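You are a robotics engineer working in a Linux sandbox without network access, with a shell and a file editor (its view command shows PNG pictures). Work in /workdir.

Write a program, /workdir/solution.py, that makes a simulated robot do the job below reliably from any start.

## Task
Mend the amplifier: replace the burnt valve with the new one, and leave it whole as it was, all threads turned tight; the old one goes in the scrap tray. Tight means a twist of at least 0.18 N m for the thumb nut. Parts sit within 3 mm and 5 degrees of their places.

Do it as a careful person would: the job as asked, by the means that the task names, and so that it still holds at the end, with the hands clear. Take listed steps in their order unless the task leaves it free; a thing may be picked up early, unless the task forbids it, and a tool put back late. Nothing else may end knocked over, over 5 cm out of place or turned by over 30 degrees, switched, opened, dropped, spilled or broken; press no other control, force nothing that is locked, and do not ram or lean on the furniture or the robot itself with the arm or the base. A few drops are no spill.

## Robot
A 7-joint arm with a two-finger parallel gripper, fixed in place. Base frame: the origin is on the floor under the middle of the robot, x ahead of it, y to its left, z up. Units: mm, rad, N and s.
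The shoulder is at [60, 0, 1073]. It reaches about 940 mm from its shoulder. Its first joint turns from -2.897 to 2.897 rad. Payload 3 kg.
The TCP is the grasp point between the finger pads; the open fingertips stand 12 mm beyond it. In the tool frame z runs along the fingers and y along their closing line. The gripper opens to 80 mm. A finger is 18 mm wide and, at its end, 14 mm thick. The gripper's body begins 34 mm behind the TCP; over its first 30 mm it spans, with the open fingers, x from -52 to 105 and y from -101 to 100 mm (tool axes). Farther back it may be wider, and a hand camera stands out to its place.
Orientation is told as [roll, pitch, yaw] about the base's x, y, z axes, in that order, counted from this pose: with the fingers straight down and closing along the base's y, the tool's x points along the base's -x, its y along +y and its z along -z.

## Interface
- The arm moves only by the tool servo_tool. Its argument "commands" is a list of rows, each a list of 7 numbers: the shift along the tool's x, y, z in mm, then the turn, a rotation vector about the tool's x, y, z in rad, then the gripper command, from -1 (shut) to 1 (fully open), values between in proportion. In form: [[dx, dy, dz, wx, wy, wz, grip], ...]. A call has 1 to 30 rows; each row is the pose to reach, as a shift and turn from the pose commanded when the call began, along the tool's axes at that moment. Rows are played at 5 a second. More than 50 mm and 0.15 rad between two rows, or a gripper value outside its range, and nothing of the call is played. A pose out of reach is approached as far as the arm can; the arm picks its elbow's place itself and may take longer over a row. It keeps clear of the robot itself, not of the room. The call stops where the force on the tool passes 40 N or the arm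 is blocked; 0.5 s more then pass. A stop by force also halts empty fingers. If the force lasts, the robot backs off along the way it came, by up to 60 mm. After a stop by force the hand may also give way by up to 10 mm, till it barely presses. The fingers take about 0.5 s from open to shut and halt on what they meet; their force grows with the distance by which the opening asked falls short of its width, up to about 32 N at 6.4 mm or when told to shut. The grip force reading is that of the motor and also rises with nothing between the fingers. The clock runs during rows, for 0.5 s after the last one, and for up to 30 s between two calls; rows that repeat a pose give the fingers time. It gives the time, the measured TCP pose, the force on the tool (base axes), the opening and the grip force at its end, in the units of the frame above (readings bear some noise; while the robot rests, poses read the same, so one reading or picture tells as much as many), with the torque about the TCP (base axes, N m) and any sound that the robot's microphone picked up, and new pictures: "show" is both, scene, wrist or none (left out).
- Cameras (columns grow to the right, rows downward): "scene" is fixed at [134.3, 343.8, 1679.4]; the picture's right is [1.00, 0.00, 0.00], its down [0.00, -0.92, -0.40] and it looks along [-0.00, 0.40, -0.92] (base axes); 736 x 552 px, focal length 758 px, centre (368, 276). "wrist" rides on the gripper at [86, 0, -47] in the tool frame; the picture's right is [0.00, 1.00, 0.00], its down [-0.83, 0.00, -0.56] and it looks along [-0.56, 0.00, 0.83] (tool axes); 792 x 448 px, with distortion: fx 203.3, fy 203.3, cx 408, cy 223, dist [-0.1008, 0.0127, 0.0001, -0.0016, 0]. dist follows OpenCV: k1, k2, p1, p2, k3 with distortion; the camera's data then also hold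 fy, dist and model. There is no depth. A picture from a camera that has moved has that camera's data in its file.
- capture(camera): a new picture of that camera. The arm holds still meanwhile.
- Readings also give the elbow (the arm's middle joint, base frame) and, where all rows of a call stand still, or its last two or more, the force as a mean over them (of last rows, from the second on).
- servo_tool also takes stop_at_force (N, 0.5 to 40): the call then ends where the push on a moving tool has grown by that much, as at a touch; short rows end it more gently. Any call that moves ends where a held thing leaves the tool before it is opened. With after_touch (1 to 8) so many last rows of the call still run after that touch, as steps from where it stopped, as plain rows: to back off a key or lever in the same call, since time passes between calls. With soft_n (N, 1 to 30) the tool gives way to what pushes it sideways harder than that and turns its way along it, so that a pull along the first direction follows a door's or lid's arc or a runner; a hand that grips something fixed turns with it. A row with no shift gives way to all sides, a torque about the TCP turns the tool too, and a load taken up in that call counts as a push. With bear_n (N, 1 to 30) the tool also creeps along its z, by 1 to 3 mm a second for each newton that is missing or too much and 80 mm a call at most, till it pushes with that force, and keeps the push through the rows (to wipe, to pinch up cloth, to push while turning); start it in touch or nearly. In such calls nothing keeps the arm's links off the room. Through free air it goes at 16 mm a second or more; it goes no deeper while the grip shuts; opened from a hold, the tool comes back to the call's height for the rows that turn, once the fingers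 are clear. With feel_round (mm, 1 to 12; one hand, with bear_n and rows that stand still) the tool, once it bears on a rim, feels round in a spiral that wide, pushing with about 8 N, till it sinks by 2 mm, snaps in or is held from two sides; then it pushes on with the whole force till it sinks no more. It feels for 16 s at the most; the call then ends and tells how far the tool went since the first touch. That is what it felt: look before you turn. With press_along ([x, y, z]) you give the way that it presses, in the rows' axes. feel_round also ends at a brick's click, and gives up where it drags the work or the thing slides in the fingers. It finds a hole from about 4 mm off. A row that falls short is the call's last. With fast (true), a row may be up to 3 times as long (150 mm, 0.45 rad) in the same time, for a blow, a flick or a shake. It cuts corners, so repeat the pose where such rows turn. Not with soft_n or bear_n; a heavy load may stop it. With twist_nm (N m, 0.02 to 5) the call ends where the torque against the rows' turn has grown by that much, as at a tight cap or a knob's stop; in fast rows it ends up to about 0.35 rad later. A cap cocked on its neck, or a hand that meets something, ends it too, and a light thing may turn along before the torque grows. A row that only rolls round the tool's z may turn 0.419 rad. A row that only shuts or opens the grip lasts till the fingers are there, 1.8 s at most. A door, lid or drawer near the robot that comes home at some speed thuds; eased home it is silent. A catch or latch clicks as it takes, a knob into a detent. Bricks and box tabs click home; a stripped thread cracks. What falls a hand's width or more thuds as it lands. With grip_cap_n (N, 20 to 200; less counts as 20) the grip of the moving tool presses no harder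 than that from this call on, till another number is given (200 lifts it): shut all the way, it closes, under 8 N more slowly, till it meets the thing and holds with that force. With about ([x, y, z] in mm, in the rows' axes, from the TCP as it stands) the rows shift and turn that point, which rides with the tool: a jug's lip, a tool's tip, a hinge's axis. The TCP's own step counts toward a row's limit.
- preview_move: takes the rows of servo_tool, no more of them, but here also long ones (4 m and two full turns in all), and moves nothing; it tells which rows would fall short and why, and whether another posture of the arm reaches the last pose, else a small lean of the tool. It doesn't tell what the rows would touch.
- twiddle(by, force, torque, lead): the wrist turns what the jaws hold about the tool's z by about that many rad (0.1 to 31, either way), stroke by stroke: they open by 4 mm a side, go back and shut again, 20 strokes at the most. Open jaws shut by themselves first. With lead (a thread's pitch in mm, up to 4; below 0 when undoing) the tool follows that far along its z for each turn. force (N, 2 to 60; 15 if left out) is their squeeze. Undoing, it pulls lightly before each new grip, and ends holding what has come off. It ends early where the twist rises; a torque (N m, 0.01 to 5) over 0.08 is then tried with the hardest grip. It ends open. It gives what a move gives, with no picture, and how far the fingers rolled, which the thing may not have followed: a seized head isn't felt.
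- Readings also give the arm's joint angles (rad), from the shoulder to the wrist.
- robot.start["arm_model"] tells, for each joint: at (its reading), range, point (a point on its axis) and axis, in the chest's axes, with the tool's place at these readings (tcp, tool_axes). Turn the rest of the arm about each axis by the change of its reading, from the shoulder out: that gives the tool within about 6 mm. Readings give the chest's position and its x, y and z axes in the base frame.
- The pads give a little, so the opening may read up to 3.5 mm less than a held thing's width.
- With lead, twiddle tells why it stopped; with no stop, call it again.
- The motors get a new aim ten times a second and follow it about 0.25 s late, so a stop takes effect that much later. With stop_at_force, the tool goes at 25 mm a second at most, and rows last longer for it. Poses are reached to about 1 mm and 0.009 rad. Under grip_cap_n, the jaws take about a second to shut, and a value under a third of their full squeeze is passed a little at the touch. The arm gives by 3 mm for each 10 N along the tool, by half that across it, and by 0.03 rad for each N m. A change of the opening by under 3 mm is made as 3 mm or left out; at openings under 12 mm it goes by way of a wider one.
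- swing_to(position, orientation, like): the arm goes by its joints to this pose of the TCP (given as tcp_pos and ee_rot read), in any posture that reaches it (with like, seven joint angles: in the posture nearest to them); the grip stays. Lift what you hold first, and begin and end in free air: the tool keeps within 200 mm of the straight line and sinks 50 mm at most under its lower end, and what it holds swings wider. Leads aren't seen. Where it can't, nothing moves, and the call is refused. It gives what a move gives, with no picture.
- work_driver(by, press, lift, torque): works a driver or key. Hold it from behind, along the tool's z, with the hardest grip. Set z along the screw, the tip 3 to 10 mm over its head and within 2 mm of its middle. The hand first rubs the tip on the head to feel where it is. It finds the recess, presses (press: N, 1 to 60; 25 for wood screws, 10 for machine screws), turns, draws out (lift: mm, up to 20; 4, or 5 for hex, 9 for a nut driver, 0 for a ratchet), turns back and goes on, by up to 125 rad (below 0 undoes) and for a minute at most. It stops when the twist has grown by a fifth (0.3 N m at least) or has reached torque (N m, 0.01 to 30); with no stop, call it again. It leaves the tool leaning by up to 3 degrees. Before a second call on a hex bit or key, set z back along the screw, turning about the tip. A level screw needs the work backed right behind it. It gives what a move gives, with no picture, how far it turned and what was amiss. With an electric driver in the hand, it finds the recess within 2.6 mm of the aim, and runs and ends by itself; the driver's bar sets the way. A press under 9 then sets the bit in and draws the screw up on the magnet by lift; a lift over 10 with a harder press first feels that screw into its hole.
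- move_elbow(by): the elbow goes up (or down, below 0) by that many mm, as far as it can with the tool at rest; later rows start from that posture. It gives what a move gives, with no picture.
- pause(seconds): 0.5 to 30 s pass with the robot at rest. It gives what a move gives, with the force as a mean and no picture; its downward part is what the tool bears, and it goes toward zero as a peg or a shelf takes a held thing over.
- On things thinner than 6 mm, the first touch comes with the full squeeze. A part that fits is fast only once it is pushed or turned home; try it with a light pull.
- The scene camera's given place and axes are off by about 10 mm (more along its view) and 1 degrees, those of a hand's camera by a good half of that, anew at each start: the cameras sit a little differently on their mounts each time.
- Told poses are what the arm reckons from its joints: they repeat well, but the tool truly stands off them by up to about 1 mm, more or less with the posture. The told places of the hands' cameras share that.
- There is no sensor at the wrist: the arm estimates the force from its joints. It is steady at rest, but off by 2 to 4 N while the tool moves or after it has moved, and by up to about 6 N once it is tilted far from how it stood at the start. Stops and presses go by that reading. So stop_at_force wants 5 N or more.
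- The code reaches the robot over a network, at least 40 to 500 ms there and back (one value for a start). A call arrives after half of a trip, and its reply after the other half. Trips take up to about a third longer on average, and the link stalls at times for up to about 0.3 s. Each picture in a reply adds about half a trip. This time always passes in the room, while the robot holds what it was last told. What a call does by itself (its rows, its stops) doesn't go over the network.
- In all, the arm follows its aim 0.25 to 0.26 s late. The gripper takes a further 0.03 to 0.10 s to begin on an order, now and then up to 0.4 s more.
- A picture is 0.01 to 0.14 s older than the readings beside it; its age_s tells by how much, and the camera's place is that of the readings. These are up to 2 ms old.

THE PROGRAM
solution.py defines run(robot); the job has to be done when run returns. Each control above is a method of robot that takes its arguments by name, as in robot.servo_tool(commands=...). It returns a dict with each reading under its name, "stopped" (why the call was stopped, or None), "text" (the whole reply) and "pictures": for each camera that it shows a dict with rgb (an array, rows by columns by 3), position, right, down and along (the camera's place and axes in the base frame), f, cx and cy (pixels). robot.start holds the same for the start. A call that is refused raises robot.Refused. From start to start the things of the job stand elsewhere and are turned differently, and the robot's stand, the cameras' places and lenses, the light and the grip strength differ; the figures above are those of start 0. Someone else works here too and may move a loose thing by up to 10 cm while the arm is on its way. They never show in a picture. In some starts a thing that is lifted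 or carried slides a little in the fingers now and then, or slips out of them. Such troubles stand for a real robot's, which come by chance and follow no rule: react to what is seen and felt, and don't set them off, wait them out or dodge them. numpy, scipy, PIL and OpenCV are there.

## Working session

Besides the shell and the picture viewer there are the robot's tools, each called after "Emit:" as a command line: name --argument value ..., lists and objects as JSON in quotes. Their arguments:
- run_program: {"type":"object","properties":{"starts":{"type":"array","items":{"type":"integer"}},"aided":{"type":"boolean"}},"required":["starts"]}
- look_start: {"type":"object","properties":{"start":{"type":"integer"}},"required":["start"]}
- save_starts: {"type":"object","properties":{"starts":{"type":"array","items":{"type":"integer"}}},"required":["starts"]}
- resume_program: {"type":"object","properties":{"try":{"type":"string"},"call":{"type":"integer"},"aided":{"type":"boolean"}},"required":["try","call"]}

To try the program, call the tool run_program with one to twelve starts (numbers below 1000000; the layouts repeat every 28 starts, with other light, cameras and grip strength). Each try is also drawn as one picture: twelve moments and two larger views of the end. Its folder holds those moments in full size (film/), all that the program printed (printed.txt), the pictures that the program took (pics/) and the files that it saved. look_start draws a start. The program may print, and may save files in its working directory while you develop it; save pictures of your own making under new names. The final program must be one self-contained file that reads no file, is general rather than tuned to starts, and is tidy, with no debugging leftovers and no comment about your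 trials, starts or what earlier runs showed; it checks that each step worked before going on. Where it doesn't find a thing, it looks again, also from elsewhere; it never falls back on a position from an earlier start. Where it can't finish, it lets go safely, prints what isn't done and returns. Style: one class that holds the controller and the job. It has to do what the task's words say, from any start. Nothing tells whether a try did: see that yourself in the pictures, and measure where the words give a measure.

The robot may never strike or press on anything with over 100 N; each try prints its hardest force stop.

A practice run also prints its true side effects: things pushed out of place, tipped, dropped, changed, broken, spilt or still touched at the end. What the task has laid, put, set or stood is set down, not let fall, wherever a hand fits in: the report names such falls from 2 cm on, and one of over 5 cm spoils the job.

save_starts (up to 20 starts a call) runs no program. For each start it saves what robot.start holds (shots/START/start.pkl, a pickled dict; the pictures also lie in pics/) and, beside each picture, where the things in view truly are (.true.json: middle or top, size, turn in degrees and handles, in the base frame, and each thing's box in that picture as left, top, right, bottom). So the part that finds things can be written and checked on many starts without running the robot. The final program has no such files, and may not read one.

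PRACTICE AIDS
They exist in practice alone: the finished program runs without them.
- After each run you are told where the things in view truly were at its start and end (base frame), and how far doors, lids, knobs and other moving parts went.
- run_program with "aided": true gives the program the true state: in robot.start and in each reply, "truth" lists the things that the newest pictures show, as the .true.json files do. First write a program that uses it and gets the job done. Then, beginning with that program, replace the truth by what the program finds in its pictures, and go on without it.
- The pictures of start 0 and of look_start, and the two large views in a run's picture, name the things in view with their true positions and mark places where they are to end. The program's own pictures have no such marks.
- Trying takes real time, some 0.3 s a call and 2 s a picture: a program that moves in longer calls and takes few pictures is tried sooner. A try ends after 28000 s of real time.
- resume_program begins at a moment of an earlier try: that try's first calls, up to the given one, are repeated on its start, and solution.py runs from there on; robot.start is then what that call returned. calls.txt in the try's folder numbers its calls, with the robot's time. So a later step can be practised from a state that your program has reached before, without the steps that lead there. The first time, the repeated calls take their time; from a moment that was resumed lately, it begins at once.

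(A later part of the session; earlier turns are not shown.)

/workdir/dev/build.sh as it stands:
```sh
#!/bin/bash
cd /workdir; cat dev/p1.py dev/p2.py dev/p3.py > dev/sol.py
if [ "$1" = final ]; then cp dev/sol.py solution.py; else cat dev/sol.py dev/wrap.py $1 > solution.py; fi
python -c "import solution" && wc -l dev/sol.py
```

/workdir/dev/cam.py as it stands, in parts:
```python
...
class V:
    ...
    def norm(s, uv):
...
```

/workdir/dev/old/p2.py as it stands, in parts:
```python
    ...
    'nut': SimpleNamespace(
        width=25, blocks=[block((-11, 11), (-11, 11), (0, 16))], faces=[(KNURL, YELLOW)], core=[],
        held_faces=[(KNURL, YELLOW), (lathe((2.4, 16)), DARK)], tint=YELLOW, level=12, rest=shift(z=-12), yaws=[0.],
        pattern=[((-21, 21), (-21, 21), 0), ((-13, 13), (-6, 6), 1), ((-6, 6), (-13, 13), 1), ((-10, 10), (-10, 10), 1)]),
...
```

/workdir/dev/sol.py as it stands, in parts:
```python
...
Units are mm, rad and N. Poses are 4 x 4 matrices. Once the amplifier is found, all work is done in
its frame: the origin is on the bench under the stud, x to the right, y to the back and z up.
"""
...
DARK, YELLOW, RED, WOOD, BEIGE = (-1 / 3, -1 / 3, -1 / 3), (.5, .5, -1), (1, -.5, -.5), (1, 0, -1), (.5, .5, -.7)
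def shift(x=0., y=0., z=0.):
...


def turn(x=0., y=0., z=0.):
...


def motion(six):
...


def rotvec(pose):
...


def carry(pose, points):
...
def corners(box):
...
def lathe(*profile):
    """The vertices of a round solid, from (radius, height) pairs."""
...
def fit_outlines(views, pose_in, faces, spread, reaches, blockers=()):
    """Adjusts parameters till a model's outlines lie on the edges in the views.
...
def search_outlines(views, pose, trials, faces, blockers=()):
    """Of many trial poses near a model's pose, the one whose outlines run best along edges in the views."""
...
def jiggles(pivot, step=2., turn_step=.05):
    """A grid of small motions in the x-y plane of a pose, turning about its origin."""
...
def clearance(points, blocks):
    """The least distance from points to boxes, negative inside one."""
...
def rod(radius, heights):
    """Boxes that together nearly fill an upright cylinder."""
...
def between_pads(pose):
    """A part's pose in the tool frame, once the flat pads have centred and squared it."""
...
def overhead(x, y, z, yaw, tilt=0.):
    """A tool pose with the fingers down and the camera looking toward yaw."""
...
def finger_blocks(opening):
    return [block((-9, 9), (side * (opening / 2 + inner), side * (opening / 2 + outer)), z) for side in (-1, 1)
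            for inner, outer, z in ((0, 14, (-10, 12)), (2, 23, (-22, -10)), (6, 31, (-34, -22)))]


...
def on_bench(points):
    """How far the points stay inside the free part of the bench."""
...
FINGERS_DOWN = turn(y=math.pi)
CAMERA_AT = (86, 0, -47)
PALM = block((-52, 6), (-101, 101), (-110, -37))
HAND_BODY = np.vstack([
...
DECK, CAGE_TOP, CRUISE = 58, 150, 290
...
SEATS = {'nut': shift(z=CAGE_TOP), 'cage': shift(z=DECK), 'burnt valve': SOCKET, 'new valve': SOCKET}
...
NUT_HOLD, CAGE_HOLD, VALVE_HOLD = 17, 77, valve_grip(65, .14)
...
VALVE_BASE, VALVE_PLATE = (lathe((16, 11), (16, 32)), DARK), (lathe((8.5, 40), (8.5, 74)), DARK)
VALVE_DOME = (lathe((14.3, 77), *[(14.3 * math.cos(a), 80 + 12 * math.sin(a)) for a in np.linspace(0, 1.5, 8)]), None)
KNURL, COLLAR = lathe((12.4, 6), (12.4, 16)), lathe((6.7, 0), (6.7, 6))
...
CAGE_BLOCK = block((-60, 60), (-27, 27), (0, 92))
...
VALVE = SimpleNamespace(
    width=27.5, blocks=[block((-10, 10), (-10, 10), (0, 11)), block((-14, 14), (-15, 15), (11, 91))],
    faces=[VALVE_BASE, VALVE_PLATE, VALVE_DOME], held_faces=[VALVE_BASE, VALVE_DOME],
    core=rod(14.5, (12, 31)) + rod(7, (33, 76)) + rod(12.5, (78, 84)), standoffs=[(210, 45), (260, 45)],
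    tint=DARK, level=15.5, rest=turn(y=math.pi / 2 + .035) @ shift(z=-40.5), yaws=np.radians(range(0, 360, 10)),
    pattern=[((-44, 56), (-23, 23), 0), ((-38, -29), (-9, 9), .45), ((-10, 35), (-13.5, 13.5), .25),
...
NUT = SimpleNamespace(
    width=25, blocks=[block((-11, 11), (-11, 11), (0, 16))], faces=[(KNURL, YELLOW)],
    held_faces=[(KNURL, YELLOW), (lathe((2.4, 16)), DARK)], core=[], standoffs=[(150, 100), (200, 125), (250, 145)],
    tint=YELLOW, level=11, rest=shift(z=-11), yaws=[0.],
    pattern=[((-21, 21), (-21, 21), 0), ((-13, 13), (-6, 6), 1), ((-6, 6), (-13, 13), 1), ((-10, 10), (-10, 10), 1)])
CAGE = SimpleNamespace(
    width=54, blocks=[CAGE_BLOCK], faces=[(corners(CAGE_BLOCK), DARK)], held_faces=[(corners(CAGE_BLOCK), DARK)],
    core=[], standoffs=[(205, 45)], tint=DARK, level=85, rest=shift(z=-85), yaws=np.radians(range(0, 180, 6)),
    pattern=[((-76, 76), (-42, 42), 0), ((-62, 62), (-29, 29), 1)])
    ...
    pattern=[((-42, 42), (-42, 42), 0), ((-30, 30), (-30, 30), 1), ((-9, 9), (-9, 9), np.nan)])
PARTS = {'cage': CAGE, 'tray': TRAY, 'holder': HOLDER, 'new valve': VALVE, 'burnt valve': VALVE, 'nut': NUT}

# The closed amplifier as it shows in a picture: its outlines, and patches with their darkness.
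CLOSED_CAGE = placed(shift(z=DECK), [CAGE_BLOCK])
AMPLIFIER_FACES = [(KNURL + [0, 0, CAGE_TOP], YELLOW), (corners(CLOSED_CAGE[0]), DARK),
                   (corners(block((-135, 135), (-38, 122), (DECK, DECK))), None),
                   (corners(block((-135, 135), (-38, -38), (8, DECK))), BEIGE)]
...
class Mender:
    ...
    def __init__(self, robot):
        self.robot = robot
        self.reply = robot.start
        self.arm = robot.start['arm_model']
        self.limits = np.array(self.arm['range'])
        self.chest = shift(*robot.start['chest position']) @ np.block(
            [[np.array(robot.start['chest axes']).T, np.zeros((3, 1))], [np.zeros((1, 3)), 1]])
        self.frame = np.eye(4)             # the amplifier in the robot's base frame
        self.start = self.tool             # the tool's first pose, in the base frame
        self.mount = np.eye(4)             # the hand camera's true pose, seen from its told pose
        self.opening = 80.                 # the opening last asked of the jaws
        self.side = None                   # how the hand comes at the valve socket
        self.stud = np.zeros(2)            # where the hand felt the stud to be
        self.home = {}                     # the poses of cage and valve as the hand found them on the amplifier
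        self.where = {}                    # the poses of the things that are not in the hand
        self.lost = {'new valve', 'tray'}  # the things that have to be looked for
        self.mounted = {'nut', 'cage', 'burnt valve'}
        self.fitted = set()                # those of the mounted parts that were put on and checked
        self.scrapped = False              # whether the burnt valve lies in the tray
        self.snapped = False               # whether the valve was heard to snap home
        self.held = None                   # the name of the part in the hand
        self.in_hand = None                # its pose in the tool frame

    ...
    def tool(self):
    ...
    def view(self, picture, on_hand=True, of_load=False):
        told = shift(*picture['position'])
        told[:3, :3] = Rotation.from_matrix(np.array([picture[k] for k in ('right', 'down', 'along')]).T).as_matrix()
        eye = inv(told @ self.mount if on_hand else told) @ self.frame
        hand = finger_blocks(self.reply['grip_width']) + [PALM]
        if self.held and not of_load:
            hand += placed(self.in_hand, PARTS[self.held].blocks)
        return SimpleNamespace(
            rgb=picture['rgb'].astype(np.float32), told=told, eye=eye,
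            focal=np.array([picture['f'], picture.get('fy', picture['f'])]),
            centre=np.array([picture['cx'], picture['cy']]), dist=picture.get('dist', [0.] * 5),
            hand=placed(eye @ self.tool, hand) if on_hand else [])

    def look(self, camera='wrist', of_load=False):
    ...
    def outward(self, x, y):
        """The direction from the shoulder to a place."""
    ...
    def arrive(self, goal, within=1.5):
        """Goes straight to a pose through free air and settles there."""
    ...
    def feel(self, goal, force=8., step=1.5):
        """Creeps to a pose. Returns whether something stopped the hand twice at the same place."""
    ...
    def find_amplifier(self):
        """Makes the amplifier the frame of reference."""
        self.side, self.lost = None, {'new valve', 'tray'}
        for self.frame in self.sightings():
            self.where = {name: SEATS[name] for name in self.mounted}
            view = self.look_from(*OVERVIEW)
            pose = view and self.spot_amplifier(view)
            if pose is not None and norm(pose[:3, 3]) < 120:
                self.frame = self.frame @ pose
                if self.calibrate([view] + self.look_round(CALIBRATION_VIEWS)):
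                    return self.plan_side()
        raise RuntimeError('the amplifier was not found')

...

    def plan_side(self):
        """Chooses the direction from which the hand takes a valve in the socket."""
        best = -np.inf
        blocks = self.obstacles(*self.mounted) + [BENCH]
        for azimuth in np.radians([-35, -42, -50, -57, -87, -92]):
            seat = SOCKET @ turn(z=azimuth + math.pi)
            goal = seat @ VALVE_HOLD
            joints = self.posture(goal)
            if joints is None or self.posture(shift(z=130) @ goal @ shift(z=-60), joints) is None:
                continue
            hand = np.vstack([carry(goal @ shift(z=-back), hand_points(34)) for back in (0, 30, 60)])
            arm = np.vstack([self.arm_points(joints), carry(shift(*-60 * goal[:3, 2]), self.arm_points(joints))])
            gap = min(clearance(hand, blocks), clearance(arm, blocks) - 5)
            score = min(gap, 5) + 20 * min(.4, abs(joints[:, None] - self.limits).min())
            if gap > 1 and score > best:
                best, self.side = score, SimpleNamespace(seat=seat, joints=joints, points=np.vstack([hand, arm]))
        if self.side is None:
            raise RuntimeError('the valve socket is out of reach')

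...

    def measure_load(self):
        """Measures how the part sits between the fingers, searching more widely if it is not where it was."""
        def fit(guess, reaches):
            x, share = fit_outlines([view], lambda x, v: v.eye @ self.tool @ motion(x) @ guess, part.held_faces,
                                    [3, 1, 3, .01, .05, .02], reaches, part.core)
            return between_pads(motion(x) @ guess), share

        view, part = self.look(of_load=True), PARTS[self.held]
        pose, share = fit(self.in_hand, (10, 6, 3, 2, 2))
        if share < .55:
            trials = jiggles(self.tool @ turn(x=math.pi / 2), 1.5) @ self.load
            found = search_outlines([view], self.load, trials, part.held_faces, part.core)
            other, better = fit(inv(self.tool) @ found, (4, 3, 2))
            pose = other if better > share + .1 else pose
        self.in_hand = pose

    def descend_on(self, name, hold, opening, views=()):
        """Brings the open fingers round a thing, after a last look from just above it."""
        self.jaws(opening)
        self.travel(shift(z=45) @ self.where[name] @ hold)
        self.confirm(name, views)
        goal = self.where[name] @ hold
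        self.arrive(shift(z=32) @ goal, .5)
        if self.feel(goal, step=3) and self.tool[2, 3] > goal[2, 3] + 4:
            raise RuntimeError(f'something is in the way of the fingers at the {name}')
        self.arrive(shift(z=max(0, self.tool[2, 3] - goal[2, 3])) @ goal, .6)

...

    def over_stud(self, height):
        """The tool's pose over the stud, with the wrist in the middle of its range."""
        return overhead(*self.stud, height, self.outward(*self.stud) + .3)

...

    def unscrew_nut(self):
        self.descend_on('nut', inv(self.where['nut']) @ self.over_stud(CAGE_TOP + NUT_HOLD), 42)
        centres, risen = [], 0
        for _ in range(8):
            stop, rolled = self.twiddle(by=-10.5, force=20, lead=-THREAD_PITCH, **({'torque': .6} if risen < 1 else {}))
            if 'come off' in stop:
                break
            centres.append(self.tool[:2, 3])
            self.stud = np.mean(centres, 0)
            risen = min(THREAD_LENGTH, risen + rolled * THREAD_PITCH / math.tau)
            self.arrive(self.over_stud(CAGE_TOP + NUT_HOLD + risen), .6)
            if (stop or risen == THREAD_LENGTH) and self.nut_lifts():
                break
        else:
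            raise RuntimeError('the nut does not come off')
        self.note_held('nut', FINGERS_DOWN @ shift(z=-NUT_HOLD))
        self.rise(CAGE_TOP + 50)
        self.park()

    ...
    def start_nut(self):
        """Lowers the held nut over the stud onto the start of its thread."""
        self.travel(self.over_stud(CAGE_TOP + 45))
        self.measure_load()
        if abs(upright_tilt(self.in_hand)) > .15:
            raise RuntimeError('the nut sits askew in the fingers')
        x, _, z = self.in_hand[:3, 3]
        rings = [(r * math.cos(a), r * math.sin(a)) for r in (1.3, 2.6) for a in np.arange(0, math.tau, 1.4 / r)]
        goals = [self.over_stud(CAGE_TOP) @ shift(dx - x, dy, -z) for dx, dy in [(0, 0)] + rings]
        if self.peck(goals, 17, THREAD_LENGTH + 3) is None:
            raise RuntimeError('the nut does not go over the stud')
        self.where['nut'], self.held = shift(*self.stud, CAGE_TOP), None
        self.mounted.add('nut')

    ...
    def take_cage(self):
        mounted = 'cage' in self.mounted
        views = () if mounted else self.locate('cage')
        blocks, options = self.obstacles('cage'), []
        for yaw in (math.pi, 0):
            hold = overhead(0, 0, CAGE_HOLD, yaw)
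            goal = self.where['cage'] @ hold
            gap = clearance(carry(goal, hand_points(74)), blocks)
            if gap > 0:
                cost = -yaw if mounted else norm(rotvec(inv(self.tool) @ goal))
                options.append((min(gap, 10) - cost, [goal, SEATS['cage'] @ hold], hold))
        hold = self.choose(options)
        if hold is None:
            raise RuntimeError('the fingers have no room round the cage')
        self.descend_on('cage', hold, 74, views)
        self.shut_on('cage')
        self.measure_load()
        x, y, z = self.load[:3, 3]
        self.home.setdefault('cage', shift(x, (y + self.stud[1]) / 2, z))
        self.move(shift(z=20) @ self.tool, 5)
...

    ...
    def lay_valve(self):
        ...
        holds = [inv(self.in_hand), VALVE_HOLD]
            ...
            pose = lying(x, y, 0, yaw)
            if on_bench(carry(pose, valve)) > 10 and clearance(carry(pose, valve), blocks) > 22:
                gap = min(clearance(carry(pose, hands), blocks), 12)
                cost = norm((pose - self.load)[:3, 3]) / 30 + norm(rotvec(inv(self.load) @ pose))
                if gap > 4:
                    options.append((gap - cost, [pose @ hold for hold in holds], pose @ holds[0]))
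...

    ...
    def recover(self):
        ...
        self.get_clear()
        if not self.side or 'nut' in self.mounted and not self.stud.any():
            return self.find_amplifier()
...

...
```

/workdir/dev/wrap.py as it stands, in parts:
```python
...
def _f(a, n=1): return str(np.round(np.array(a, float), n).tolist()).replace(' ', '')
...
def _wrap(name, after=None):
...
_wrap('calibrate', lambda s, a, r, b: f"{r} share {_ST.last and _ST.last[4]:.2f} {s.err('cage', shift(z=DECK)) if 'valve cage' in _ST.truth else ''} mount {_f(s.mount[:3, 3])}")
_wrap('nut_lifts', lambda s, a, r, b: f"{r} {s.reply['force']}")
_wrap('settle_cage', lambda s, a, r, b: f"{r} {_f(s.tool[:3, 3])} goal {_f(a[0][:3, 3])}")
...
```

```bash
cd /workdir && cp dev/p2.py dev/old/p2_031.py && cp dev/p3.py dev/old/p3_031.py && python - <<'EOF'
import re
def sub(s,a,b,n=1):
    assert s.count(a)>=1,a
    if n==1: assert s.count(a)==1,(a,s.count(a))
    return s.replace(a,b)
s=open('dev/p2.py').read()
s=sub(s,"faces=[VALVE_BASE, VALVE_PLATE, VALVE_DOME], held_faces=[VALVE_BASE, VALVE_DOME],\n    core=rod(14.5, (12, 31)) + rod(7, (33, 76)) + rod(12.5, (78, 84)), standoffs=[(210, 45), (260, 45)],",
 "faces=[VALVE_BASE, VALVE_PLATE, VALVE_DOME], standoffs=[(210, 45), (260, 45)],\n    core=rod(14.5, (12, 31)) + rod(7, (33, 76)) + rod(12.5, (78, 84)),")
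s=sub(s,"""faces=[(KNURL, YELLOW)],
    held_faces=[(KNURL, YELLOW), (lathe((2.4, 16)), DARK)], core=[], standoffs=[(150, 100), (200, 125), (250, 145)],
    tint=YELLOW,""","""faces=[(KNURL, YELLOW)], core=[],
    standoffs=[(150, 100), (200, 125), (250, 145)], tint=YELLOW,""")
s=sub(s,"""faces=[(corners(CAGE_BLOCK), DARK)], held_faces=[(corners(CAGE_BLOCK), DARK)],
    core=[], standoffs=[(205, 45)], tint=DARK,""","""faces=[(corners(CAGE_BLOCK), DARK)], core=[], standoffs=[(205, 45)],
    tint=DARK,""")
s=sub(s,"""'burnt valve': VALVE, 'nut': NUT}
""","""'burnt valve': VALVE, 'nut': NUT}

# The outlines that show of a part between the fingers. The new valve's base is dark only on its top rim.
HELD_FACES = {'cage': CAGE.faces, 'nut': NUT.faces + [(lathe((2.4, 16)), DARK)],
              'burnt valve': [VALVE_BASE, VALVE_DOME], 'new valve': [(lathe((16, 31)), DARK), VALVE_DOME]}
""")
s=sub(s,"CAMERA_AT = (86, 0, -47)\n","CAMERA_AT, FINGERTIP = (86, 0, -47), 12\n")
s=sub(s,"((0, 14, (-10, 12)),","((0, 14, (-10, FINGERTIP)),")
open('dev/p2.py','w').write(s)
s=open('dev/p3.py').read()
s=sub(s,"""        self.opening = 80. ""","""        self.bias = np.eye(4)              # the shift that makes what it shows agree with what the hand felt
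        self.opening = 80. """)
s=sub(s,"        self.stud = np.zeros(2)            # where the hand felt the stud to be\n","        self.touches = 0                   # how often the fingers have centred on the screwed-on nut\n")
s=sub(s,"eye = inv(told @ self.mount if on_hand else told) @ self.frame","eye = inv(self.bias @ told @ self.mount if on_hand else told) @ self.frame")
s=sub(s,"        self.side, self.lost = None, {'new valve', 'tray'}\n","        self.side, self.bias, self.lost = None, np.eye(4), {'new valve', 'tray'}\n")
s=sub(s,"    def plan_side(self):",'''    def correct(self, x=0., y=0., z=0.):
        """Shifts the frame, and with it all that the hand camera shows, to where the hand felt the amplifier."""
        frame = self.frame @ shift(x, y, z)
        self.bias, self.frame = frame @ inv(self.frame) @ self.bias, frame

    def plan_side(self):''')
a=s.index("    def measure_load(self):"); b=s.index("    def descend_on(")
s=s[:a]+'''    def measure_load(self):
        """Measures how the part sits between the fingers: as it did before, or slid and turned."""
        def fit(guess, reaches):
            x, share = fit_outlines([view], lambda x, v: v.eye @ self.tool @ motion(x) @ guess, faces,
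                                    [3, 1, 3, .01, .05, .02], reaches, core)
            return between_pads(motion(x) @ guess), share

        view, faces, core = self.look(of_load=True), HELD_FACES[self.held], PARTS[self.held].core
        trials = jiggles(self.tool @ turn(x=math.pi / 2), 1.5) @ self.load
        slid, better = fit(inv(self.tool) @ search_outlines([view], self.load, trials, faces, core), (4, 3, 2))
        pose, share = fit(self.in_hand, (10, 6, 3, 2, 2))
        self.in_hand = slid if better > share + .02 else pose

'''+s[b:]
s=sub(s,"return overhead(*self.stud, height, self.outward(*self.stud) + .3)","return overhead(0, 0, height, self.outward(0, 0) + .3)")
s=sub(s,'''    def unscrew_nut(self):
        self.descend_on('nut', inv(self.where['nut']) @ self.over_stud(CAGE_TOP + NUT_HOLD), 42)
        centres, risen = [], 0
''','''    def feel_height(self):
        """Sets the frame's height by a touch of the open fingertips on the cage."""
        if not self.feel(shift(z=-12) @ self.tool, 7, .8):
            raise RuntimeError('the fingertips do not meet the cage')
        self.correct(z=self.tool[2, 3] - CAGE_TOP - FINGERTIP)
        self.arrive(self.over_stud(CAGE_TOP + NUT_HOLD), .6)

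    def unscrew_nut(self):
        self.descend_on('nut', inv(self.where['nut']) @ self.over_stud(CAGE_TOP + NUT_HOLD), 42)
        if not self.touches:
            self.feel_height()
        risen = 0
''')
s=sub(s,'''            centres.append(self.tool[:2, 3])
            self.stud = np.mean(centres, 0)
''','''            self.touches += 1
            self.correct(*self.tool[:2, 3] / self.touches)
''')
s=sub(s,"self.where['nut'], self.held = shift(*self.stud, CAGE_TOP), None","self.where['nut'], self.held = SEATS['nut'], None")
s=sub(s,"shift(x, (y + self.stud[1]) / 2, z)","shift(x, y / 2, z)")
s=sub(s,"'nut' in self.mounted and not self.stud.any()","'nut' in self.mounted and not self.touches")
s=sub(s,'''            if on_bench(carry(pose, valve)) > 10 and clearance(carry(pose, valve), blocks) > 22:
                gap = min(clearance(carry(pose, hands), blocks), 12)
                cost = norm((pose - self.load)[:3, 3]) / 30 + norm(rotvec(inv(self.load) @ pose))
''','''            edge = on_bench(carry(pose, valve))
            if edge > 10 and clearance(carry(pose, valve), blocks) > 22:
                gap = min(clearance(carry(pose, hands), blocks), 12)
                cost = norm((pose - self.load)[:3, 3]) / 30 + norm(rotvec(inv(self.load) @ pose)) - min(edge, 50) / 5
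''')
assert 'stud' not in s.replace('over_stud','').replace('the stud','')
open('dev/p3.py','w').write(s)
s=open('dev/wrap.py').read()
s=s.replace("_wrap('nut_lifts'","_wrap('correct', lambda s, a, r, b: f\"bias {_f(inv(s.frame)[:3, :3] @ s.bias[:3, 3])}\")\n_wrap('nut_lifts'")
open('dev/wrap.py','w').write(s)
EOF
dev/build.sh; awk 'length>120' dev/sol.py; grep -n 'stud\|held_faces' dev/dry.py dev/vplace.py | head
```

```text
1470 dev/sol.py
```

Emit:
run_program --starts '[56,57,58,59,60,62,63,64]' --aided true

```text
start 56: the program ran to its end; ended at 213 s after 288 calls; force stops 0; side effects: none; picture: runs/033_start56/film.png
truly, at the start (base frame, mm): valve cage middle [40.0, 706.0, 844.0], turned 0.0 degrees; rectifier middle [4.0, 706.0, 828.0], turned 0.0 degrees; new valve middle [121.0, 600.0, 755.0], turned -27.0 degrees; thumb nut middle [40.0, 706.0, 898.0], turned 0.0 degrees; burnt valve middle [76.0, 706.0, 833.0], turned 0.0 degrees; scrap top [295.0, 753.0, 744.0], turned 0.0 degrees
truly, at the end (base frame, mm): valve cage middle [40.0, 706.0, 844.0], turned 0.0 degrees; rectifier middle [4.0, 706.0, 828.0], turned 0.0 degrees; new valve middle [121.0, 600.0, 755.0], turned -27.0 degrees; thumb nut middle [40.0, 706.0, 898.0], turned 0.0 degrees; burnt valve middle [76.0, 706.0, 833.0], turned 0.0 degrees; scrap top [295.0, 753.0, 744.0], turned 0.0 degrees
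                                                                                                                                                                                                                                                                                                                                                                                                                                                                                                                                                                                                                                                                                                                                                                                                                                                                                                                                                                                                                                                                                                                                                                                                            
SUMMARY ['11:Trouble: there is no free way to a pose.', '23:Trouble: there is no free way to a pose.', '34:Trouble: there is no free way to a pose.', '46:Trouble: there is no free way to a pose.', '57:Trouble: there is no free way to a pose.', '69:Trouble: there is no free way to a pose.', '80:Trouble: there is no free way to a pose.', '92:Trouble: there is no free way to a pose.', '103:Trouble: there is no free way to a pose.', '115:Trouble: there is no free way to a pose.', '126:Trouble: there is no free way to a pose.', '138:Trouble: there is no free way to a pose.', '149:Trouble: there is no free way to a pose.', '161:Trouble: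 there is no free way to a pose.', '172:Trouble: there is no free way to a pose.', '184:Trouble: there is no free way to a pose.', '195:Trouble: there is no free way to a pose.', '207:Trouble: there is no free way to a pose.', '218:Trouble: there is no free way to a pose.', '230:Trouble: there is no free way to a pose.', '241:Trouble: there is no free way to a pose.', '253:Trouble: there is no free way to a pose.', '264:Trouble: there is no free way to a pose.', '276:Trouble: there is no free way to a pose.', '287:Trouble: there is no free way to a pose.', '288:the burnt valve is not in the tray, the new valve is not fitted, the cage is not fitted, the nut is not fitted'] fitted [] False

start 57: the program ran to its end; ended at 363 s after 88 calls; force stops 0; side effects: none; picture: runs/033_start57/film.png
truly, at the start (base frame, mm): valve cage middle [174.0, 612.0, 844.0], turned -45.0 degrees; rectifier middle [148.0, 638.0, 828.0], turned -45.0 degrees; new valve middle [309.0, 369.0, 755.0], turned 44.0 degrees; thumb nut middle [174.0, 612.0, 898.0], turned -45.0 degrees; burnt valve middle [199.0, 587.0, 833.0], turned -45.0 degrees; scrap top [387.0, 465.0, 744.0], turned -45.0 degrees; amplifier chassis middle [198.0, 637.0, 821.0], turned -45.0 degrees
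truly, at the end (base frame, mm): valve cage middle [174.0, 612.0, 844.0], turned -45.0 degrees; rectifier middle [148.0, 638.0, 828.0], turned -45.0 degrees; new valve middle [309.0, 369.0, 755.0], turned 44.0 degrees; thumb nut middle [174.0, 612.0, 903.0], turned -30.0 degrees; burnt valve middle [199.0, 587.0, 833.0], turned -45.0 degrees; scrap top [387.0, 465.0, 744.0], turned -45.0 degrees; amplifier chassis middle [198.0, 637.0, 821.0], turned -45.0 degrees; leaflet middle [456.0, 675.0, 873.0], turned -46.0 degrees; scrap tray middle [387.0, 465.0, 755.0], turned -45.0 degrees; valve holder middle [257.0, 359.0, 749.0], turned -64.0 degrees
                                                                                                                                                                                                                                                                                                                                                                                                                                                                                                                                                                                                                                                                                                                                                                                                                                                                                                                                                                                                                                                                                                                                                                                                                            
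SUMMARY ['50:Trouble: the arm could not reach its goal.', '52:Trouble: there is no free way to a pose.', '53:Trouble: there is no free way to a pose.', '55:Trouble: there is no free way to a pose.', '56:Trouble: there is no free way to a pose.', '58:Trouble: there is no free way to a pose.', '59:Trouble: there is no free way to a pose.', '61:Trouble: there is no free way to a pose.', '62:Trouble: there is no free way to a pose.', '64:Trouble: there is no free way to a pose.', '65:Trouble: there is no free way to a pose.', '67:Trouble: there is no free way to a pose.', '68:Trouble: there is no free way to a pose.', '70:Trouble: there is no free way to a pose.', '71:Trouble: there is no free way to a pose.', '73:Trouble: there is no free way to a pose.', '74:Trouble: there is no free way to a pose.', '76:Trouble: there is no free way to a pose.', '77:Trouble: there is no free way to a pose.', '79:Trouble: there is no free way to a pose.', '80:Trouble: there is no free way to a pose.', '82:Trouble: there is no free way to a pose.', '83:Trouble: there is no free way to a pose.', '85:Trouble: there is no free way to a pose.', '86:Trouble: there is no free way to a pose.', '88:the burnt valve is not in the tray, the new valve is not fitted, the cage is not fitted, the nut is not fitted'] fitted [] False

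start 58: the program ran to its end; ended at 924 s after 303 calls; force stops 0; side effects: none; picture: runs/033_start58/film.png
truly, at the start (base frame, mm): valve cage middle [90.0, 656.0, 844.0], turned 0.0 degrees; rectifier middle [54.0, 656.0, 828.0], turned 0.0 degrees; new valve middle [172.0, 548.0, 755.0], turned 173.0 degrees; thumb nut middle [90.0, 656.0, 898.0], turned 0.0 degrees; burnt valve middle [126.0, 656.0, 833.0], turned 0.0 degrees; scrap top [345.0, 703.0, 744.0], turned 0.0 degrees; amplifier chassis middle [90.0, 691.0, 821.0], turned 0.0 degrees
truly, at the end (base frame, mm): valve cage middle [89.0, 656.0, 844.0], turned 0.0 degrees; rectifier middle [54.0, 656.0, 828.0], turned 0.0 degrees; new valve middle [126.0, 656.0, 833.0], turned -53.0 degrees; thumb nut middle [90.0, 656.0, 898.0], turned 139.0 degrees; burnt valve middle [355.0, 715.0, 759.0], turned 58.0 degrees; scrap top [345.0, 703.0, 744.0], turned 0.0 degrees; amplifier chassis middle [90.0, 690.0, 821.0], turned 0.0 degrees; valve holder middle [310.0, 558.0, 749.0], turned 0.0 degrees; leaflet middle [198.0, 952.0, 873.0], turned -16.0 degrees; scrap tray middle [345.0, 703.0, 755.0], turned 0.0 degrees
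                                                                                                                                                                                                                                                                                                                                                                                                                                                                                                                                                                                                                                                                                                                                                                                                                                                                                                                                                                                                                                                                                                                                                                                                                                                                                                                                                                                                                                                                                                                                                                                                                                                                                                                                                                                                                                                                                                                                                                                                                                                                                                                                                                                                                                                                                                                                                                                                                                                                                                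                                               
SUMMARY [] fitted ['cage', 'new valve', 'nut'] True

start 59: the program ran to its end; ended at 1455 s after 525 calls; force stops 0; side effects: va cage on the floor; picture: runs/033_start59/film.png
truly, at the start (base frame, mm): valve cage middle [245.0, 612.0, 844.0], turned -45.0 degrees; rectifier middle [219.0, 638.0, 828.0], turned -45.0 degrees; new valve middle [344.0, 302.0, 755.0], turned 165.0 degrees; thumb nut middle [245.0, 612.0, 898.0], turned -45.0 degrees; burnt valve middle [270.0, 587.0, 833.0], turned -45.0 degrees; scrap top [458.0, 465.0, 744.0], turned -45.0 degrees; valve holder middle [331.0, 387.0, 749.0], turned -45.0 degrees
truly, at the end (base frame, mm): rectifier middle [219.0, 638.0, 828.0], turned -45.0 degrees; new valve middle [270.0, 587.0, 833.0], turned -108.0 degrees; thumb nut middle [231.0, 435.0, 748.0], turned 93.0 degrees; burnt valve middle [466.0, 456.0, 759.0], turned -132.0 degrees; scrap top [458.0, 465.0, 744.0], turned -45.0 degrees; amplifier chassis middle [269.0, 637.0, 821.0], turned -45.0 degrees; valve holder middle [331.0, 387.0, 749.0], turned -45.0 degrees; scrap tray middle [458.0, 465.0, 755.0], turned -45.0 degrees; leaflet middle [598.0, 743.0, 873.0], turned -49.0 degrees
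                                                                                                                                                                                                                                                                                                                                                                                                                                                                                                                                                                                                                                                                                                                                                                                                                                                                                                                                                                                                                                                                                                                                                                                                                                                                                                                                                                                                                                                                                                                                                                                                                                                                                                                                               
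SUMMARY ["198: held thing left the tool; the commanded pose is now the measured one ['heard: thud'] [74.6, 563.4, 972.7] 0.0", '198:Trouble: the cage slipped out of the fingers.', "199:! 199 servo_tool None ['heard: thud'] [74.3, 563.0, 1030.6] 0.0", '223:Trouble: the cage was not found.', '249:Trouble: the cage was not found.', '277:Trouble: the cage was not found.', '305:Trouble: the cage was not found.', '331:Trouble: the cage was not found.', '359:Trouble: the cage was not found.', '385:Trouble: the cage was not found.', '411:Trouble: the cage was not found.', '440:Trouble: the cage was not found.', '467:Trouble: the cage was not found.', '495:Trouble: the cage was not found.', '524:Trouble: the cage was not found.', '525:Not done: the cage is not fitted, the nut is not fitted'] fitted ['new valve'] True

start 60: the program ran to its end; ended at 837 s after 272 calls; force stops 0; side effects: none; picture: runs/033_start60/film.png
truly, at the start (base frame, mm): valve cage middle [556.0, 210.0, 844.0], turned -90.0 degrees; rectifier middle [556.0, 246.0, 828.0], turned -90.0 degrees; new valve middle [402.0, -89.0, 755.0], turned 173.0 degrees; thumb nut middle [556.0, 210.0, 898.0], turned -90.0 degrees; burnt valve middle [556.0, 174.0, 833.0], turned -90.0 degrees; scrap top [603.0, -45.0, 744.0], turned -90.0 degrees; amplifier chassis middle [591.0, 210.0, 821.0], turned -90.0 degrees
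truly, at the end (base frame, mm): valve cage middle [555.0, 211.0, 844.0], turned -90.0 degrees; rectifier middle [556.0, 246.0, 828.0], turned -90.0 degrees; new valve middle [556.0, 174.0, 833.0], turned -132.0 degrees; thumb nut middle [556.0, 210.0, 898.0], turned 86.0 degrees; burnt valve middle [614.0, -56.0, 759.0], turned -48.0 degrees; scrap top [603.0, -45.0, 744.0], turned -90.0 degrees; amplifier chassis middle [590.0, 210.0, 821.0], turned -90.0 degrees; valve holder middle [458.0, -10.0, 749.0], turned -90.0 degrees; leaflet middle [822.0, 18.0, 873.0], turned -90.0 degrees; scrap tray middle [603.0, -45.0, 755.0], turned -90.0 degrees
                                                                                                                                                                                                                                                                                                                                                                                                                                                                                                                                                                                                                                                                                                                                                                                                                                                                                                                                                                                                                                                                                                                                                                                                                                                                                                                                                                                                                                                                                                                                                                                                                                                                                                                                                                                                            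                                                                                                                                                                                                                                                                                                                                                                                                                                                                                                                                                                                                                                                                                                                                   
SUMMARY [] fitted ['cage', 'new valve', 'nut'] True

start 62: the program ran to its end; ended at 1396 s after 501 calls; force stops 0; side effects: va cage on the floor; picture: runs/033_start62/film.png
truly, at the start (base frame, mm): valve cage middle [386.0, 400.0, 844.0], turned -45.0 degrees; rectifier middle [361.0, 426.0, 828.0], turned -45.0 degrees; new valve middle [528.0, 107.0, 755.0], turned 158.0 degrees; thumb nut middle [386.0, 400.0, 898.0], turned -45.0 degrees; burnt valve middle [412.0, 375.0, 833.0], turned -45.0 degrees; scrap top [600.0, 253.0, 744.0], turned -45.0 degrees; amplifier chassis middle [410.0, 425.0, 821.0], turned -45.0 degrees
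truly, at the end (base frame, mm): valve cage middle [119.0, 352.0, 46.0], turned 106.0 degrees; rectifier middle [361.0, 426.0, 828.0], turned -45.0 degrees; new valve middle [412.0, 374.0, 833.0], turned -76.0 degrees; thumb nut middle [372.0, 223.0, 748.0], turned 105.0 degrees; burnt valve middle [617.0, 254.0, 759.0], turned 27.0 degrees; scrap top [600.0, 253.0, 744.0], turned -45.0 degrees; amplifier chassis middle [410.0, 425.0, 821.0], turned -45.0 degrees; leaflet middle [669.0, 528.0, 873.0], turned -33.0 degrees; scrap tray middle [600.0, 253.0, 755.0], turned -45.0 degrees; valve holder middle [472.0, 175.0, 749.0], turned -45.0 degrees
                                                                                                                                                                                                                                                                                                                                                                                                                                                                                                                                                                                                                                                                                                                                                                                                                                                                                                                                                                                                                                                                                                                                                                                                                                                                                                                                                                                                                                                                                                                                                                                                                                                                                                                                                                                                             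                                                       
SUMMARY ['178:Trouble: the cage slipped out of the fingers.', "179:! 179 servo_tool None ['heard: thud'] [214.0, 349.7, 1030.3] 0.0", '206:Trouble: the cage was not found.', '234:Trouble: the cage was not found.', '260:Trouble: the cage was not found.', '286:Trouble: the cage was not found.', '312:Trouble: the cage was not found.', '338:Trouble: the cage was not found.', '364:Trouble: the cage was not found.', '390:Trouble: the cage was not found.', '418:Trouble: the cage was not found.', '444:Trouble: the cage was not found.', '472:Trouble: the cage was not found.', '500:Trouble: the cage was not found.', '501:Not done: the cage is not fitted, the nut is not fitted'] fitted ['new valve'] True

start 63: the program ran to its end; ended at 810 s after 271 calls; force stops 0; side effects: none; picture: runs/033_start63/film.png
truly, at the start (base frame, mm): valve cage middle [139.0, 648.0, 844.0], turned -45.0 degrees; rectifier middle [113.0, 673.0, 828.0], turned -45.0 degrees; new valve middle [167.0, 365.0, 755.0], turned 179.0 degrees; thumb nut middle [139.0, 648.0, 898.0], turned -45.0 degrees; burnt valve middle [164.0, 622.0, 833.0], turned -45.0 degrees; scrap top [352.0, 501.0, 744.0], turned -45.0 degrees; machine head middle [393.0, 214.0, 764.0], turned -53.0 degrees; machine head middle [445.0, 162.0, 764.0], turned -40.0 degrees; machine head middle [490.0, 116.0, 764.0], turned -49.0 degrees
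truly, at the end (base frame, mm): valve cage middle [139.0, 647.0, 844.0], turned -45.0 degrees; rectifier middle [113.0, 673.0, 828.0], turned -45.0 degrees; new valve middle [164.0, 622.0, 833.0], turned -148.0 degrees; thumb nut middle [139.0, 648.0, 898.0], turned 86.0 degrees; burnt valve middle [356.0, 489.0, 759.0], turned -135.0 degrees; scrap top [352.0, 501.0, 744.0], turned -45.0 degrees; amplifier chassis middle [163.0, 672.0, 821.0], turned -45.0 degrees; valve holder middle [225.0, 423.0, 749.0], turned -45.0 degrees; scrap tray middle [352.0, 501.0, 755.0], turned -45.0 degrees; leaflet middle [452.0, 754.0, 873.0], turned -55.0 degrees
                                                                                                                                                                                                                                                                                                                                                                                                                                                                                                                                                                                                                                                                                                                                                                                                                                                                                                                                                                                                                                                                                                                                                                                                                                                                                                                                                                                                                                                                                                                                                                                                                                                                                                                                                                                                          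                                                                                                                                                                                                                                                                                                                                                                                                                                                                                                                                                                                                                                                                                                                                     
SUMMARY [] fitted ['cage', 'new valve', 'nut'] True

start 64: the program ran to its end; ended at 1054 s after 332 calls; force stops 0; side effects: none; picture: runs/033_start64/film.png
truly, at the start (base frame, mm): valve cage middle [90.0, 556.0, 844.0], turned 0.0 degrees; rectifier middle [54.0, 556.0, 828.0], turned 0.0 degrees; new valve middle [126.0, 419.0, 755.0], turned -110.0 degrees; thumb nut middle [90.0, 556.0, 898.0], turned 0.0 degrees; burnt valve middle [126.0, 556.0, 833.0], turned 0.0 degrees; scrap top [345.0, 603.0, 744.0], turned 0.0 degrees
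truly, at the end (base frame, mm): valve cage middle [90.0, 555.0, 844.0], turned 0.0 degrees; rectifier middle [54.0, 556.0, 828.0], turned 0.0 degrees; new valve middle [126.0, 556.0, 833.0], turned -28.0 degrees; thumb nut middle [328.0, 535.0, 748.0], turned 119.0 degrees; burnt valve middle [336.0, 609.0, 759.0], turned 80.0 degrees; scrap top [346.0, 607.0, 744.0], turned 2.0 degrees; valve holder middle [310.0, 458.0, 749.0], turned 0.0 degrees; scrap tray middle [346.0, 607.0, 755.0], turned 2.0 degrees; amplifier chassis middle [90.0, 590.0, 821.0], turned 0.0 degrees; machine head middle [577.0, 429.0, 764.0], turned -8.0 degrees; machine head middle [650.0, 429.0, 764.0], turned 5.0 degrees; leaflet middle [244.0, 894.0, 873.0], turned -8.0 degrees; machine head middle [715.0, 429.0, 764.0], turned -4.0 degrees
                                                                                                                                                                                                                                                                                                                                                                                                                                                                                                                                                                                                                                                                                                                                                                                                                                                                                                                                                                                                                                                                                                                                                                                                                                                                                                                                                                                                                                                                                                                                                                                                                             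            
SUMMARY ["44:eld thing left the tool; the commanded pose is now the measured one ['heard: thud'] [412.2, 452.5, 1008.5] 0.0", '44:Trouble: the nut slipped out of the fingers.', '219:Trouble: the fingers have no room round the nut.', '229:Trouble: the fingers have no room round the nut.', '239:Trouble: the fingers have no room round the nut.', '249:Trouble: the fingers have no room round the nut.', '259:Trouble: the fingers have no room round the nut.', '269:Trouble: the fingers have no room round the nut.', '279:Trouble: the fingers have no room round the nut.', '289:Trouble: the fingers have no room round the nut.', '299:Trouble: the fingers have no room round the nut.', '310:Trouble: the fingers have no room round the nut.', '320:Trouble: the fingers have no room round the nut.', '330:Trouble: the fingers have no room round the nut.', '332:Not done: the nut is not fitted'] fitted ['cage', 'new valve'] True
```

```bash
cd /workdir && grep -v '^ *$' runs/033_start56/printed.txt | cut -c1-200 | head -12; head -14 runs/033_start56/calls.txt; echo; grep -v '^ *$' runs/033_start57/printed.txt | cut -c1-220 | head -44; sed -n 40,56p runs/033_start57/calls.txt
```

```text
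0 t0 > find_amplifier []
   refused swing_to it found no way there; nothing moved
   refused swing_to it found no way there; nothing moved
   refused swing_to it found no way there; nothing moved
   refused swing_to it found no way there; nothing moved
   refused swing_to it found no way there; nothing moved
   refused swing_to it found no way there; nothing moved
   refused swing_to it found no way there; nothing moved
   refused swing_to it found no way there; nothing moved
   refused swing_to it found no way there; nothing moved
Trouble: there is no free way to a pose.
11 t0 > recover []
1 0.2 s capture
2 3.0 s capture
3 8.4 s servo_tool
4 8.6 s capture
5 11.1 s capture
6 16.2 s capture
7 19.2 s capture
8 25.1 s servo_tool
9 25.3 s capture
10 27.6 s capture
11 32.6 s capture
12 35.4 s capture
13 40.5 s servo_tool
14 40.7 s capture

0 t0 > find_amplifier []
   22 spot tray [256.2,47.1,0.2] err [0.1,1.9,-2.0] tilt None vs 0.0
   22 spot holder [238.0,-120.3,0.1] err [-0.8,1.3,-2.0] tilt 0 vs 0.0
   22 spot new valve [311.5,-85.9,16.8] err [-1.7,0.9,-1.9] tilt 92 vs 92.0
   22 calibrate True share 0.29 err [-1.5,0.9,-2.2] tilt 0 vs 0.0 mount [1.3,0.6,-1.2]
22 t42 > plan_side []
22 t42 > unscrew_nut []
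   25 confirm nut share 0.94 err [-2.0,1.2,-1.9] tilt 0 vs 0.0
   28 feel False at [0.3,0.3,167.2] goal [-0.5,0.3,167.2] F [0.1, 1.1, 1.1]
   33 feel True at [-1.0,0.2,164.4] goal [-0.9,0.2,155.4] F [0.8, 0.0, 2.5]
   33 correct bias [0.0,0.0,2.4]
   38 twiddle [1.2,-0.4,168.4] ('', 10.507) w 40.0
   38 correct bias [1.2,-0.4,2.4]
   42 twiddle [0.3,-0.0,169.8] ('', 10.507) w 39.7
   42 correct bias [1.4,-0.4,2.4]
   44 twiddle [-0.2,-0.4,171.9] ('', 10.507) w 38.7
   44 correct bias [1.3,-0.5,2.4]
   46 twiddle [1.0,-0.9,174.4] ('', 10.507) w 39.0
   46 correct bias [1.6,-0.8,2.4]
Trouble: the arm could not reach its goal.
50 t275 > recover []
52 t278 > survey []
Trouble: there is no free way to a pose.
52 t278 > unscrew_nut []
Trouble: there is no free way to a pose.
53 t282 > recover []
55 t286 > survey []
Trouble: there is no free way to a pose.
55 t286 > unscrew_nut []
Trouble: there is no free way to a pose.
56 t289 > recover []
58 t293 > survey []
Trouble: there is no free way to a pose.
58 t293 > unscrew_nut []
Trouble: there is no free way to a pose.
59 t296 > recover []
61 t301 > survey []
Trouble: there is no free way to a pose.
61 t301 > unscrew_nut []
Trouble: there is no free way to a pose.
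62 t304 > recover []
64 t307 > survey []
Trouble: there is no free way to a pose.
64 t307 > unscrew_nut []
40 119.9 s servo_tool
41 120.7 s servo_tool
42 169.3 s twiddle
43 171.5 s servo_tool
44 219.6 s twiddle
45 221.8 s servo_tool
46 270.1 s twiddle
47 272.3 s servo_tool
48 273.1 s servo_tool
49 273.8 s servo_tool
50 274.6 s servo_tool
51 275.6 s servo_tool
52 278.4 s servo_tool
53 281.6 s servo_tool
54 285.1 s servo_tool
55 285.9 s servo_tool
56 289.3 s servo_tool
```

```bash
cd /workdir && for s in 59 62; do grep -v '^ *$' runs/033_start$s/printed.txt | cut -c1-220 | awk '/> fit_valve/{f=1} f{print; n++} n>24{exit}'; echo; done; grep -v '^ *$' runs/033_start64/printed.txt | cut -c1-220 | sed -n 18,42p
```

```text
134 t434 > fit_valve []
   140 measure_load new valve share 0.85 moved [1.2,0.0,0.6] [0.0,-0.3,0.0] w 26.9 err [1.3,-0.1,0.6] tilt 0 vs 0.6
   146 feel True at [37.7,-1.1,118.4] goal [37.9,-0.6,108.8] F [-2.1, 0.5, 0.0]
   153 feel True at [36.6,0.1,117.7] goal [36.3,0.6,108.8] F [-1.0, 0.7, 1.6]
   160 feel True at [39.2,-1.5,119.8] goal [39.6,-1.7,108.8] F [-1.6, 3.4, -0.1]
   168 feel True at [36.9,-0.9,114.5] goal [36.8,-2.2,108.8] F [0.9, 4.6, -2.4]
   ! 177 servo_tool None ['heard: snap'] [270.8, 585.6, 850.0] 26.5
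   177 push_valve True [37.0,-0.9,109.0] F [0.8, 1.4, 10.1]
   178 let_go tool [37.1,-1.0,108.9]
179 t493 > take_cage []
179 t493 > locate ['cage']
   186 spot cage [-85.6,-154.9,-0.5] err [-0.2,0.5,0.5] tilt 0 vs 0.0
   190 confirm cage share 1.00 err [-0.2,0.5,0.7] tilt 0 vs 0.0
   192 feel False at [-85.4,-154.7,76.4] goal [-85.7,-154.8,76.7] F [1.4, -1.6, -1.2]
   194 measure_load cage share 0.95 moved [0.5,0.0,-0.6] [0.0,-0.3,0.0] w 53.8 err [0.1,0.4,1.2] tilt 0 vs 0.4
196 t518 > fit_cage []
   197 measure_load cage share 0.95 moved [0.2,0.0,-0.2] [0.0,0.0,0.0] w 53.8 err [0.6,0.2,1.1] tilt 0 vs 0.4
   ! 198 servo_tool stopped in row 5: the held thing left the tool; the commanded pose is now the measured one ['heard: thud'] [74.6, 563.4, 972.7] 0.0
Trouble: the cage slipped out of the fingers.
198 t521 > recover []
   ! 199 servo_tool None ['heard: thud'] [74.3, 563.0, 1030.6] 0.0
199 t523 > survey []
   203 spot cage None
   203 spot tray [255.8,46.8,0.1] err [1.1,0.7,1.1] tilt None vs 0.0
   203 spot holder [219.9,-98.1,-0.1] err [-0.2,0.6,0.9] tilt 0 vs 0.0

121 t433 > fit_valve []
   126 measure_load new valve share 0.41 moved [4.1,0.0,2.6] [0.0,-0.2,0.0] w 26.8 err [-1.6,0.8,3.0] tilt 0 vs 0.2
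   132 feel True at [38.2,-2.1,118.1] goal [38.4,-1.2,109.3] F [-1.4, 1.2, 3.8]
   139 feel True at [37.7,-1.2,119.0] goal [36.9,0.2,109.3] F [-1.2, -0.2, 2.7]
   148 feel True at [39.7,-2.3,114.3] goal [39.9,-2.5,109.3] F [-0.1, 2.5, 2.7]
   ! 155 servo_tool None ['heard: snap'] [412.4, 370.8, 850.2] 26.8
   155 push_valve True [39.3,-2.1,109.6] F [-1.6, 0.6, 13.0]
   156 let_go tool [39.2,-2.1,109.5]
157 t476 > take_cage []
157 t476 > locate ['cage']
   163 spot cage [-85.5,-155.2,-0.2] err [0.2,-0.4,0.4] tilt 0 vs 0.0
   167 confirm cage share 0.98 err [0.5,-0.9,0.8] tilt 0 vs 0.0
   172 feel False at [-85.6,-155.8,77.1] goal [-85.3,-155.7,77.2] F [1.1, -0.2, 0.2]
   174 measure_load cage share 0.89 moved [0.4,0.0,0.2] [0.0,-0.2,0.0] w 54.0 err [0.1,-0.5,0.6] tilt 0 vs 0.2
176 t501 > fit_cage []
   177 measure_load cage share 0.84 moved [0.0,0.0,-0.2] [0.0,-0.1,0.0] w 54.0 err [0.9,-0.1,0.3] tilt 0 vs 0.3
   ! 178 servo_tool stopped in row 4: the held thing left the tool; the commanded pose is now the measured one [] [214.6, 349.8, 931.9] 0.0
Trouble: the cage slipped out of the fingers.
178 t503 > recover []
   ! 179 servo_tool None ['heard: thud'] [214.0, 349.7, 1030.3] 0.0
179 t506 > survey []
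   185 spot cage None
   185 spot tray [256.1,47.5,0.1] err [0.8,0.5,0.7] tilt None vs 0.0
   185 spot holder [220.0,-98.1,-0.1] err [0.2,0.5,0.5] tilt 0 vs 0.0
   185 spot nut [115.8,-134.8,0.1] err [0.7,0.4,0.7] tilt 0 vs 0.0

   ! 40 twiddle it has come off its thread and is still held [] [89.9, 555.8, 917.3] 25.3
   40 twiddle [-0.2,-0.2,176.7] ('it has come off its thread and is still held', 6.807) w 25.3
41 t251 > park []
   MOVED scrap 43 [345. 603. 744.] -> 44 [346. 607. 744.] 2.0 None
   MOVED scrap tray 43 [345. 603. 755.] -> 44 [346. 607. 755.] 2.0 0
   ! 44 swing_to the held thing left the tool; the commanded pose is now the measured one ['heard: thud'] [412.2, 452.5, 1008.5] 0.0
Trouble: the nut slipped out of the fingers.
44 t265 > recover []
45 t266 > survey []
   51 spot tray [256.5,52.0,0.1] err [0.6,1.1,0.7] tilt None vs 0.0
   51 spot holder [219.9,-98.1,-0.1] err [0.0,-0.0,0.5] tilt 0 vs 0.0
   51 spot new valve [-4.0,-114.0,16.7] err [-0.7,0.1,0.7] tilt 92 vs 92.0
   51 spot nut [233.9,-27.2,3.5] err [-1.1,-2.3,2.4] tilt 180 vs 37.2
51 t275 > take_cage []
   55 confirm cage share 0.99 err [0.3,-0.2,0.8] tilt 0 vs 0.0
   57 feel False at [0.1,0.1,134.6] goal [0.3,-0.3,135.2] F [-2.2, 1.0, 1.3]
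   63 measure_load cage share 0.85 moved [0.5,0.0,0.2] [0.0,-0.4,0.0] w 53.8 err [0.7,0.2,0.6] tilt 0 vs 0.4
65 t312 > park []
   69 feel False at [-125.5,-134.1,89.0] goal [-125.0,-134.3,88.6] F [-1.9, 0.9, -1.7]
   71 feel True at [-125.0,-135.2,76.8] goal [-125.0,-134.3,64.6] F [-2.3, 1.1, -0.6]
   72 let_go tool [-125.0,-135.1,76.8]
73 t330 > pull_valve []
73 t330 > survey []
   80 spot cage [-125.4,-134.2,-0.1] err [-0.3,0.8,0.5] tilt 0 vs 0.0
   80 spot tray [256.6,52.2,0.1] err [0.7,1.2,0.7] tilt None vs 0.0
```

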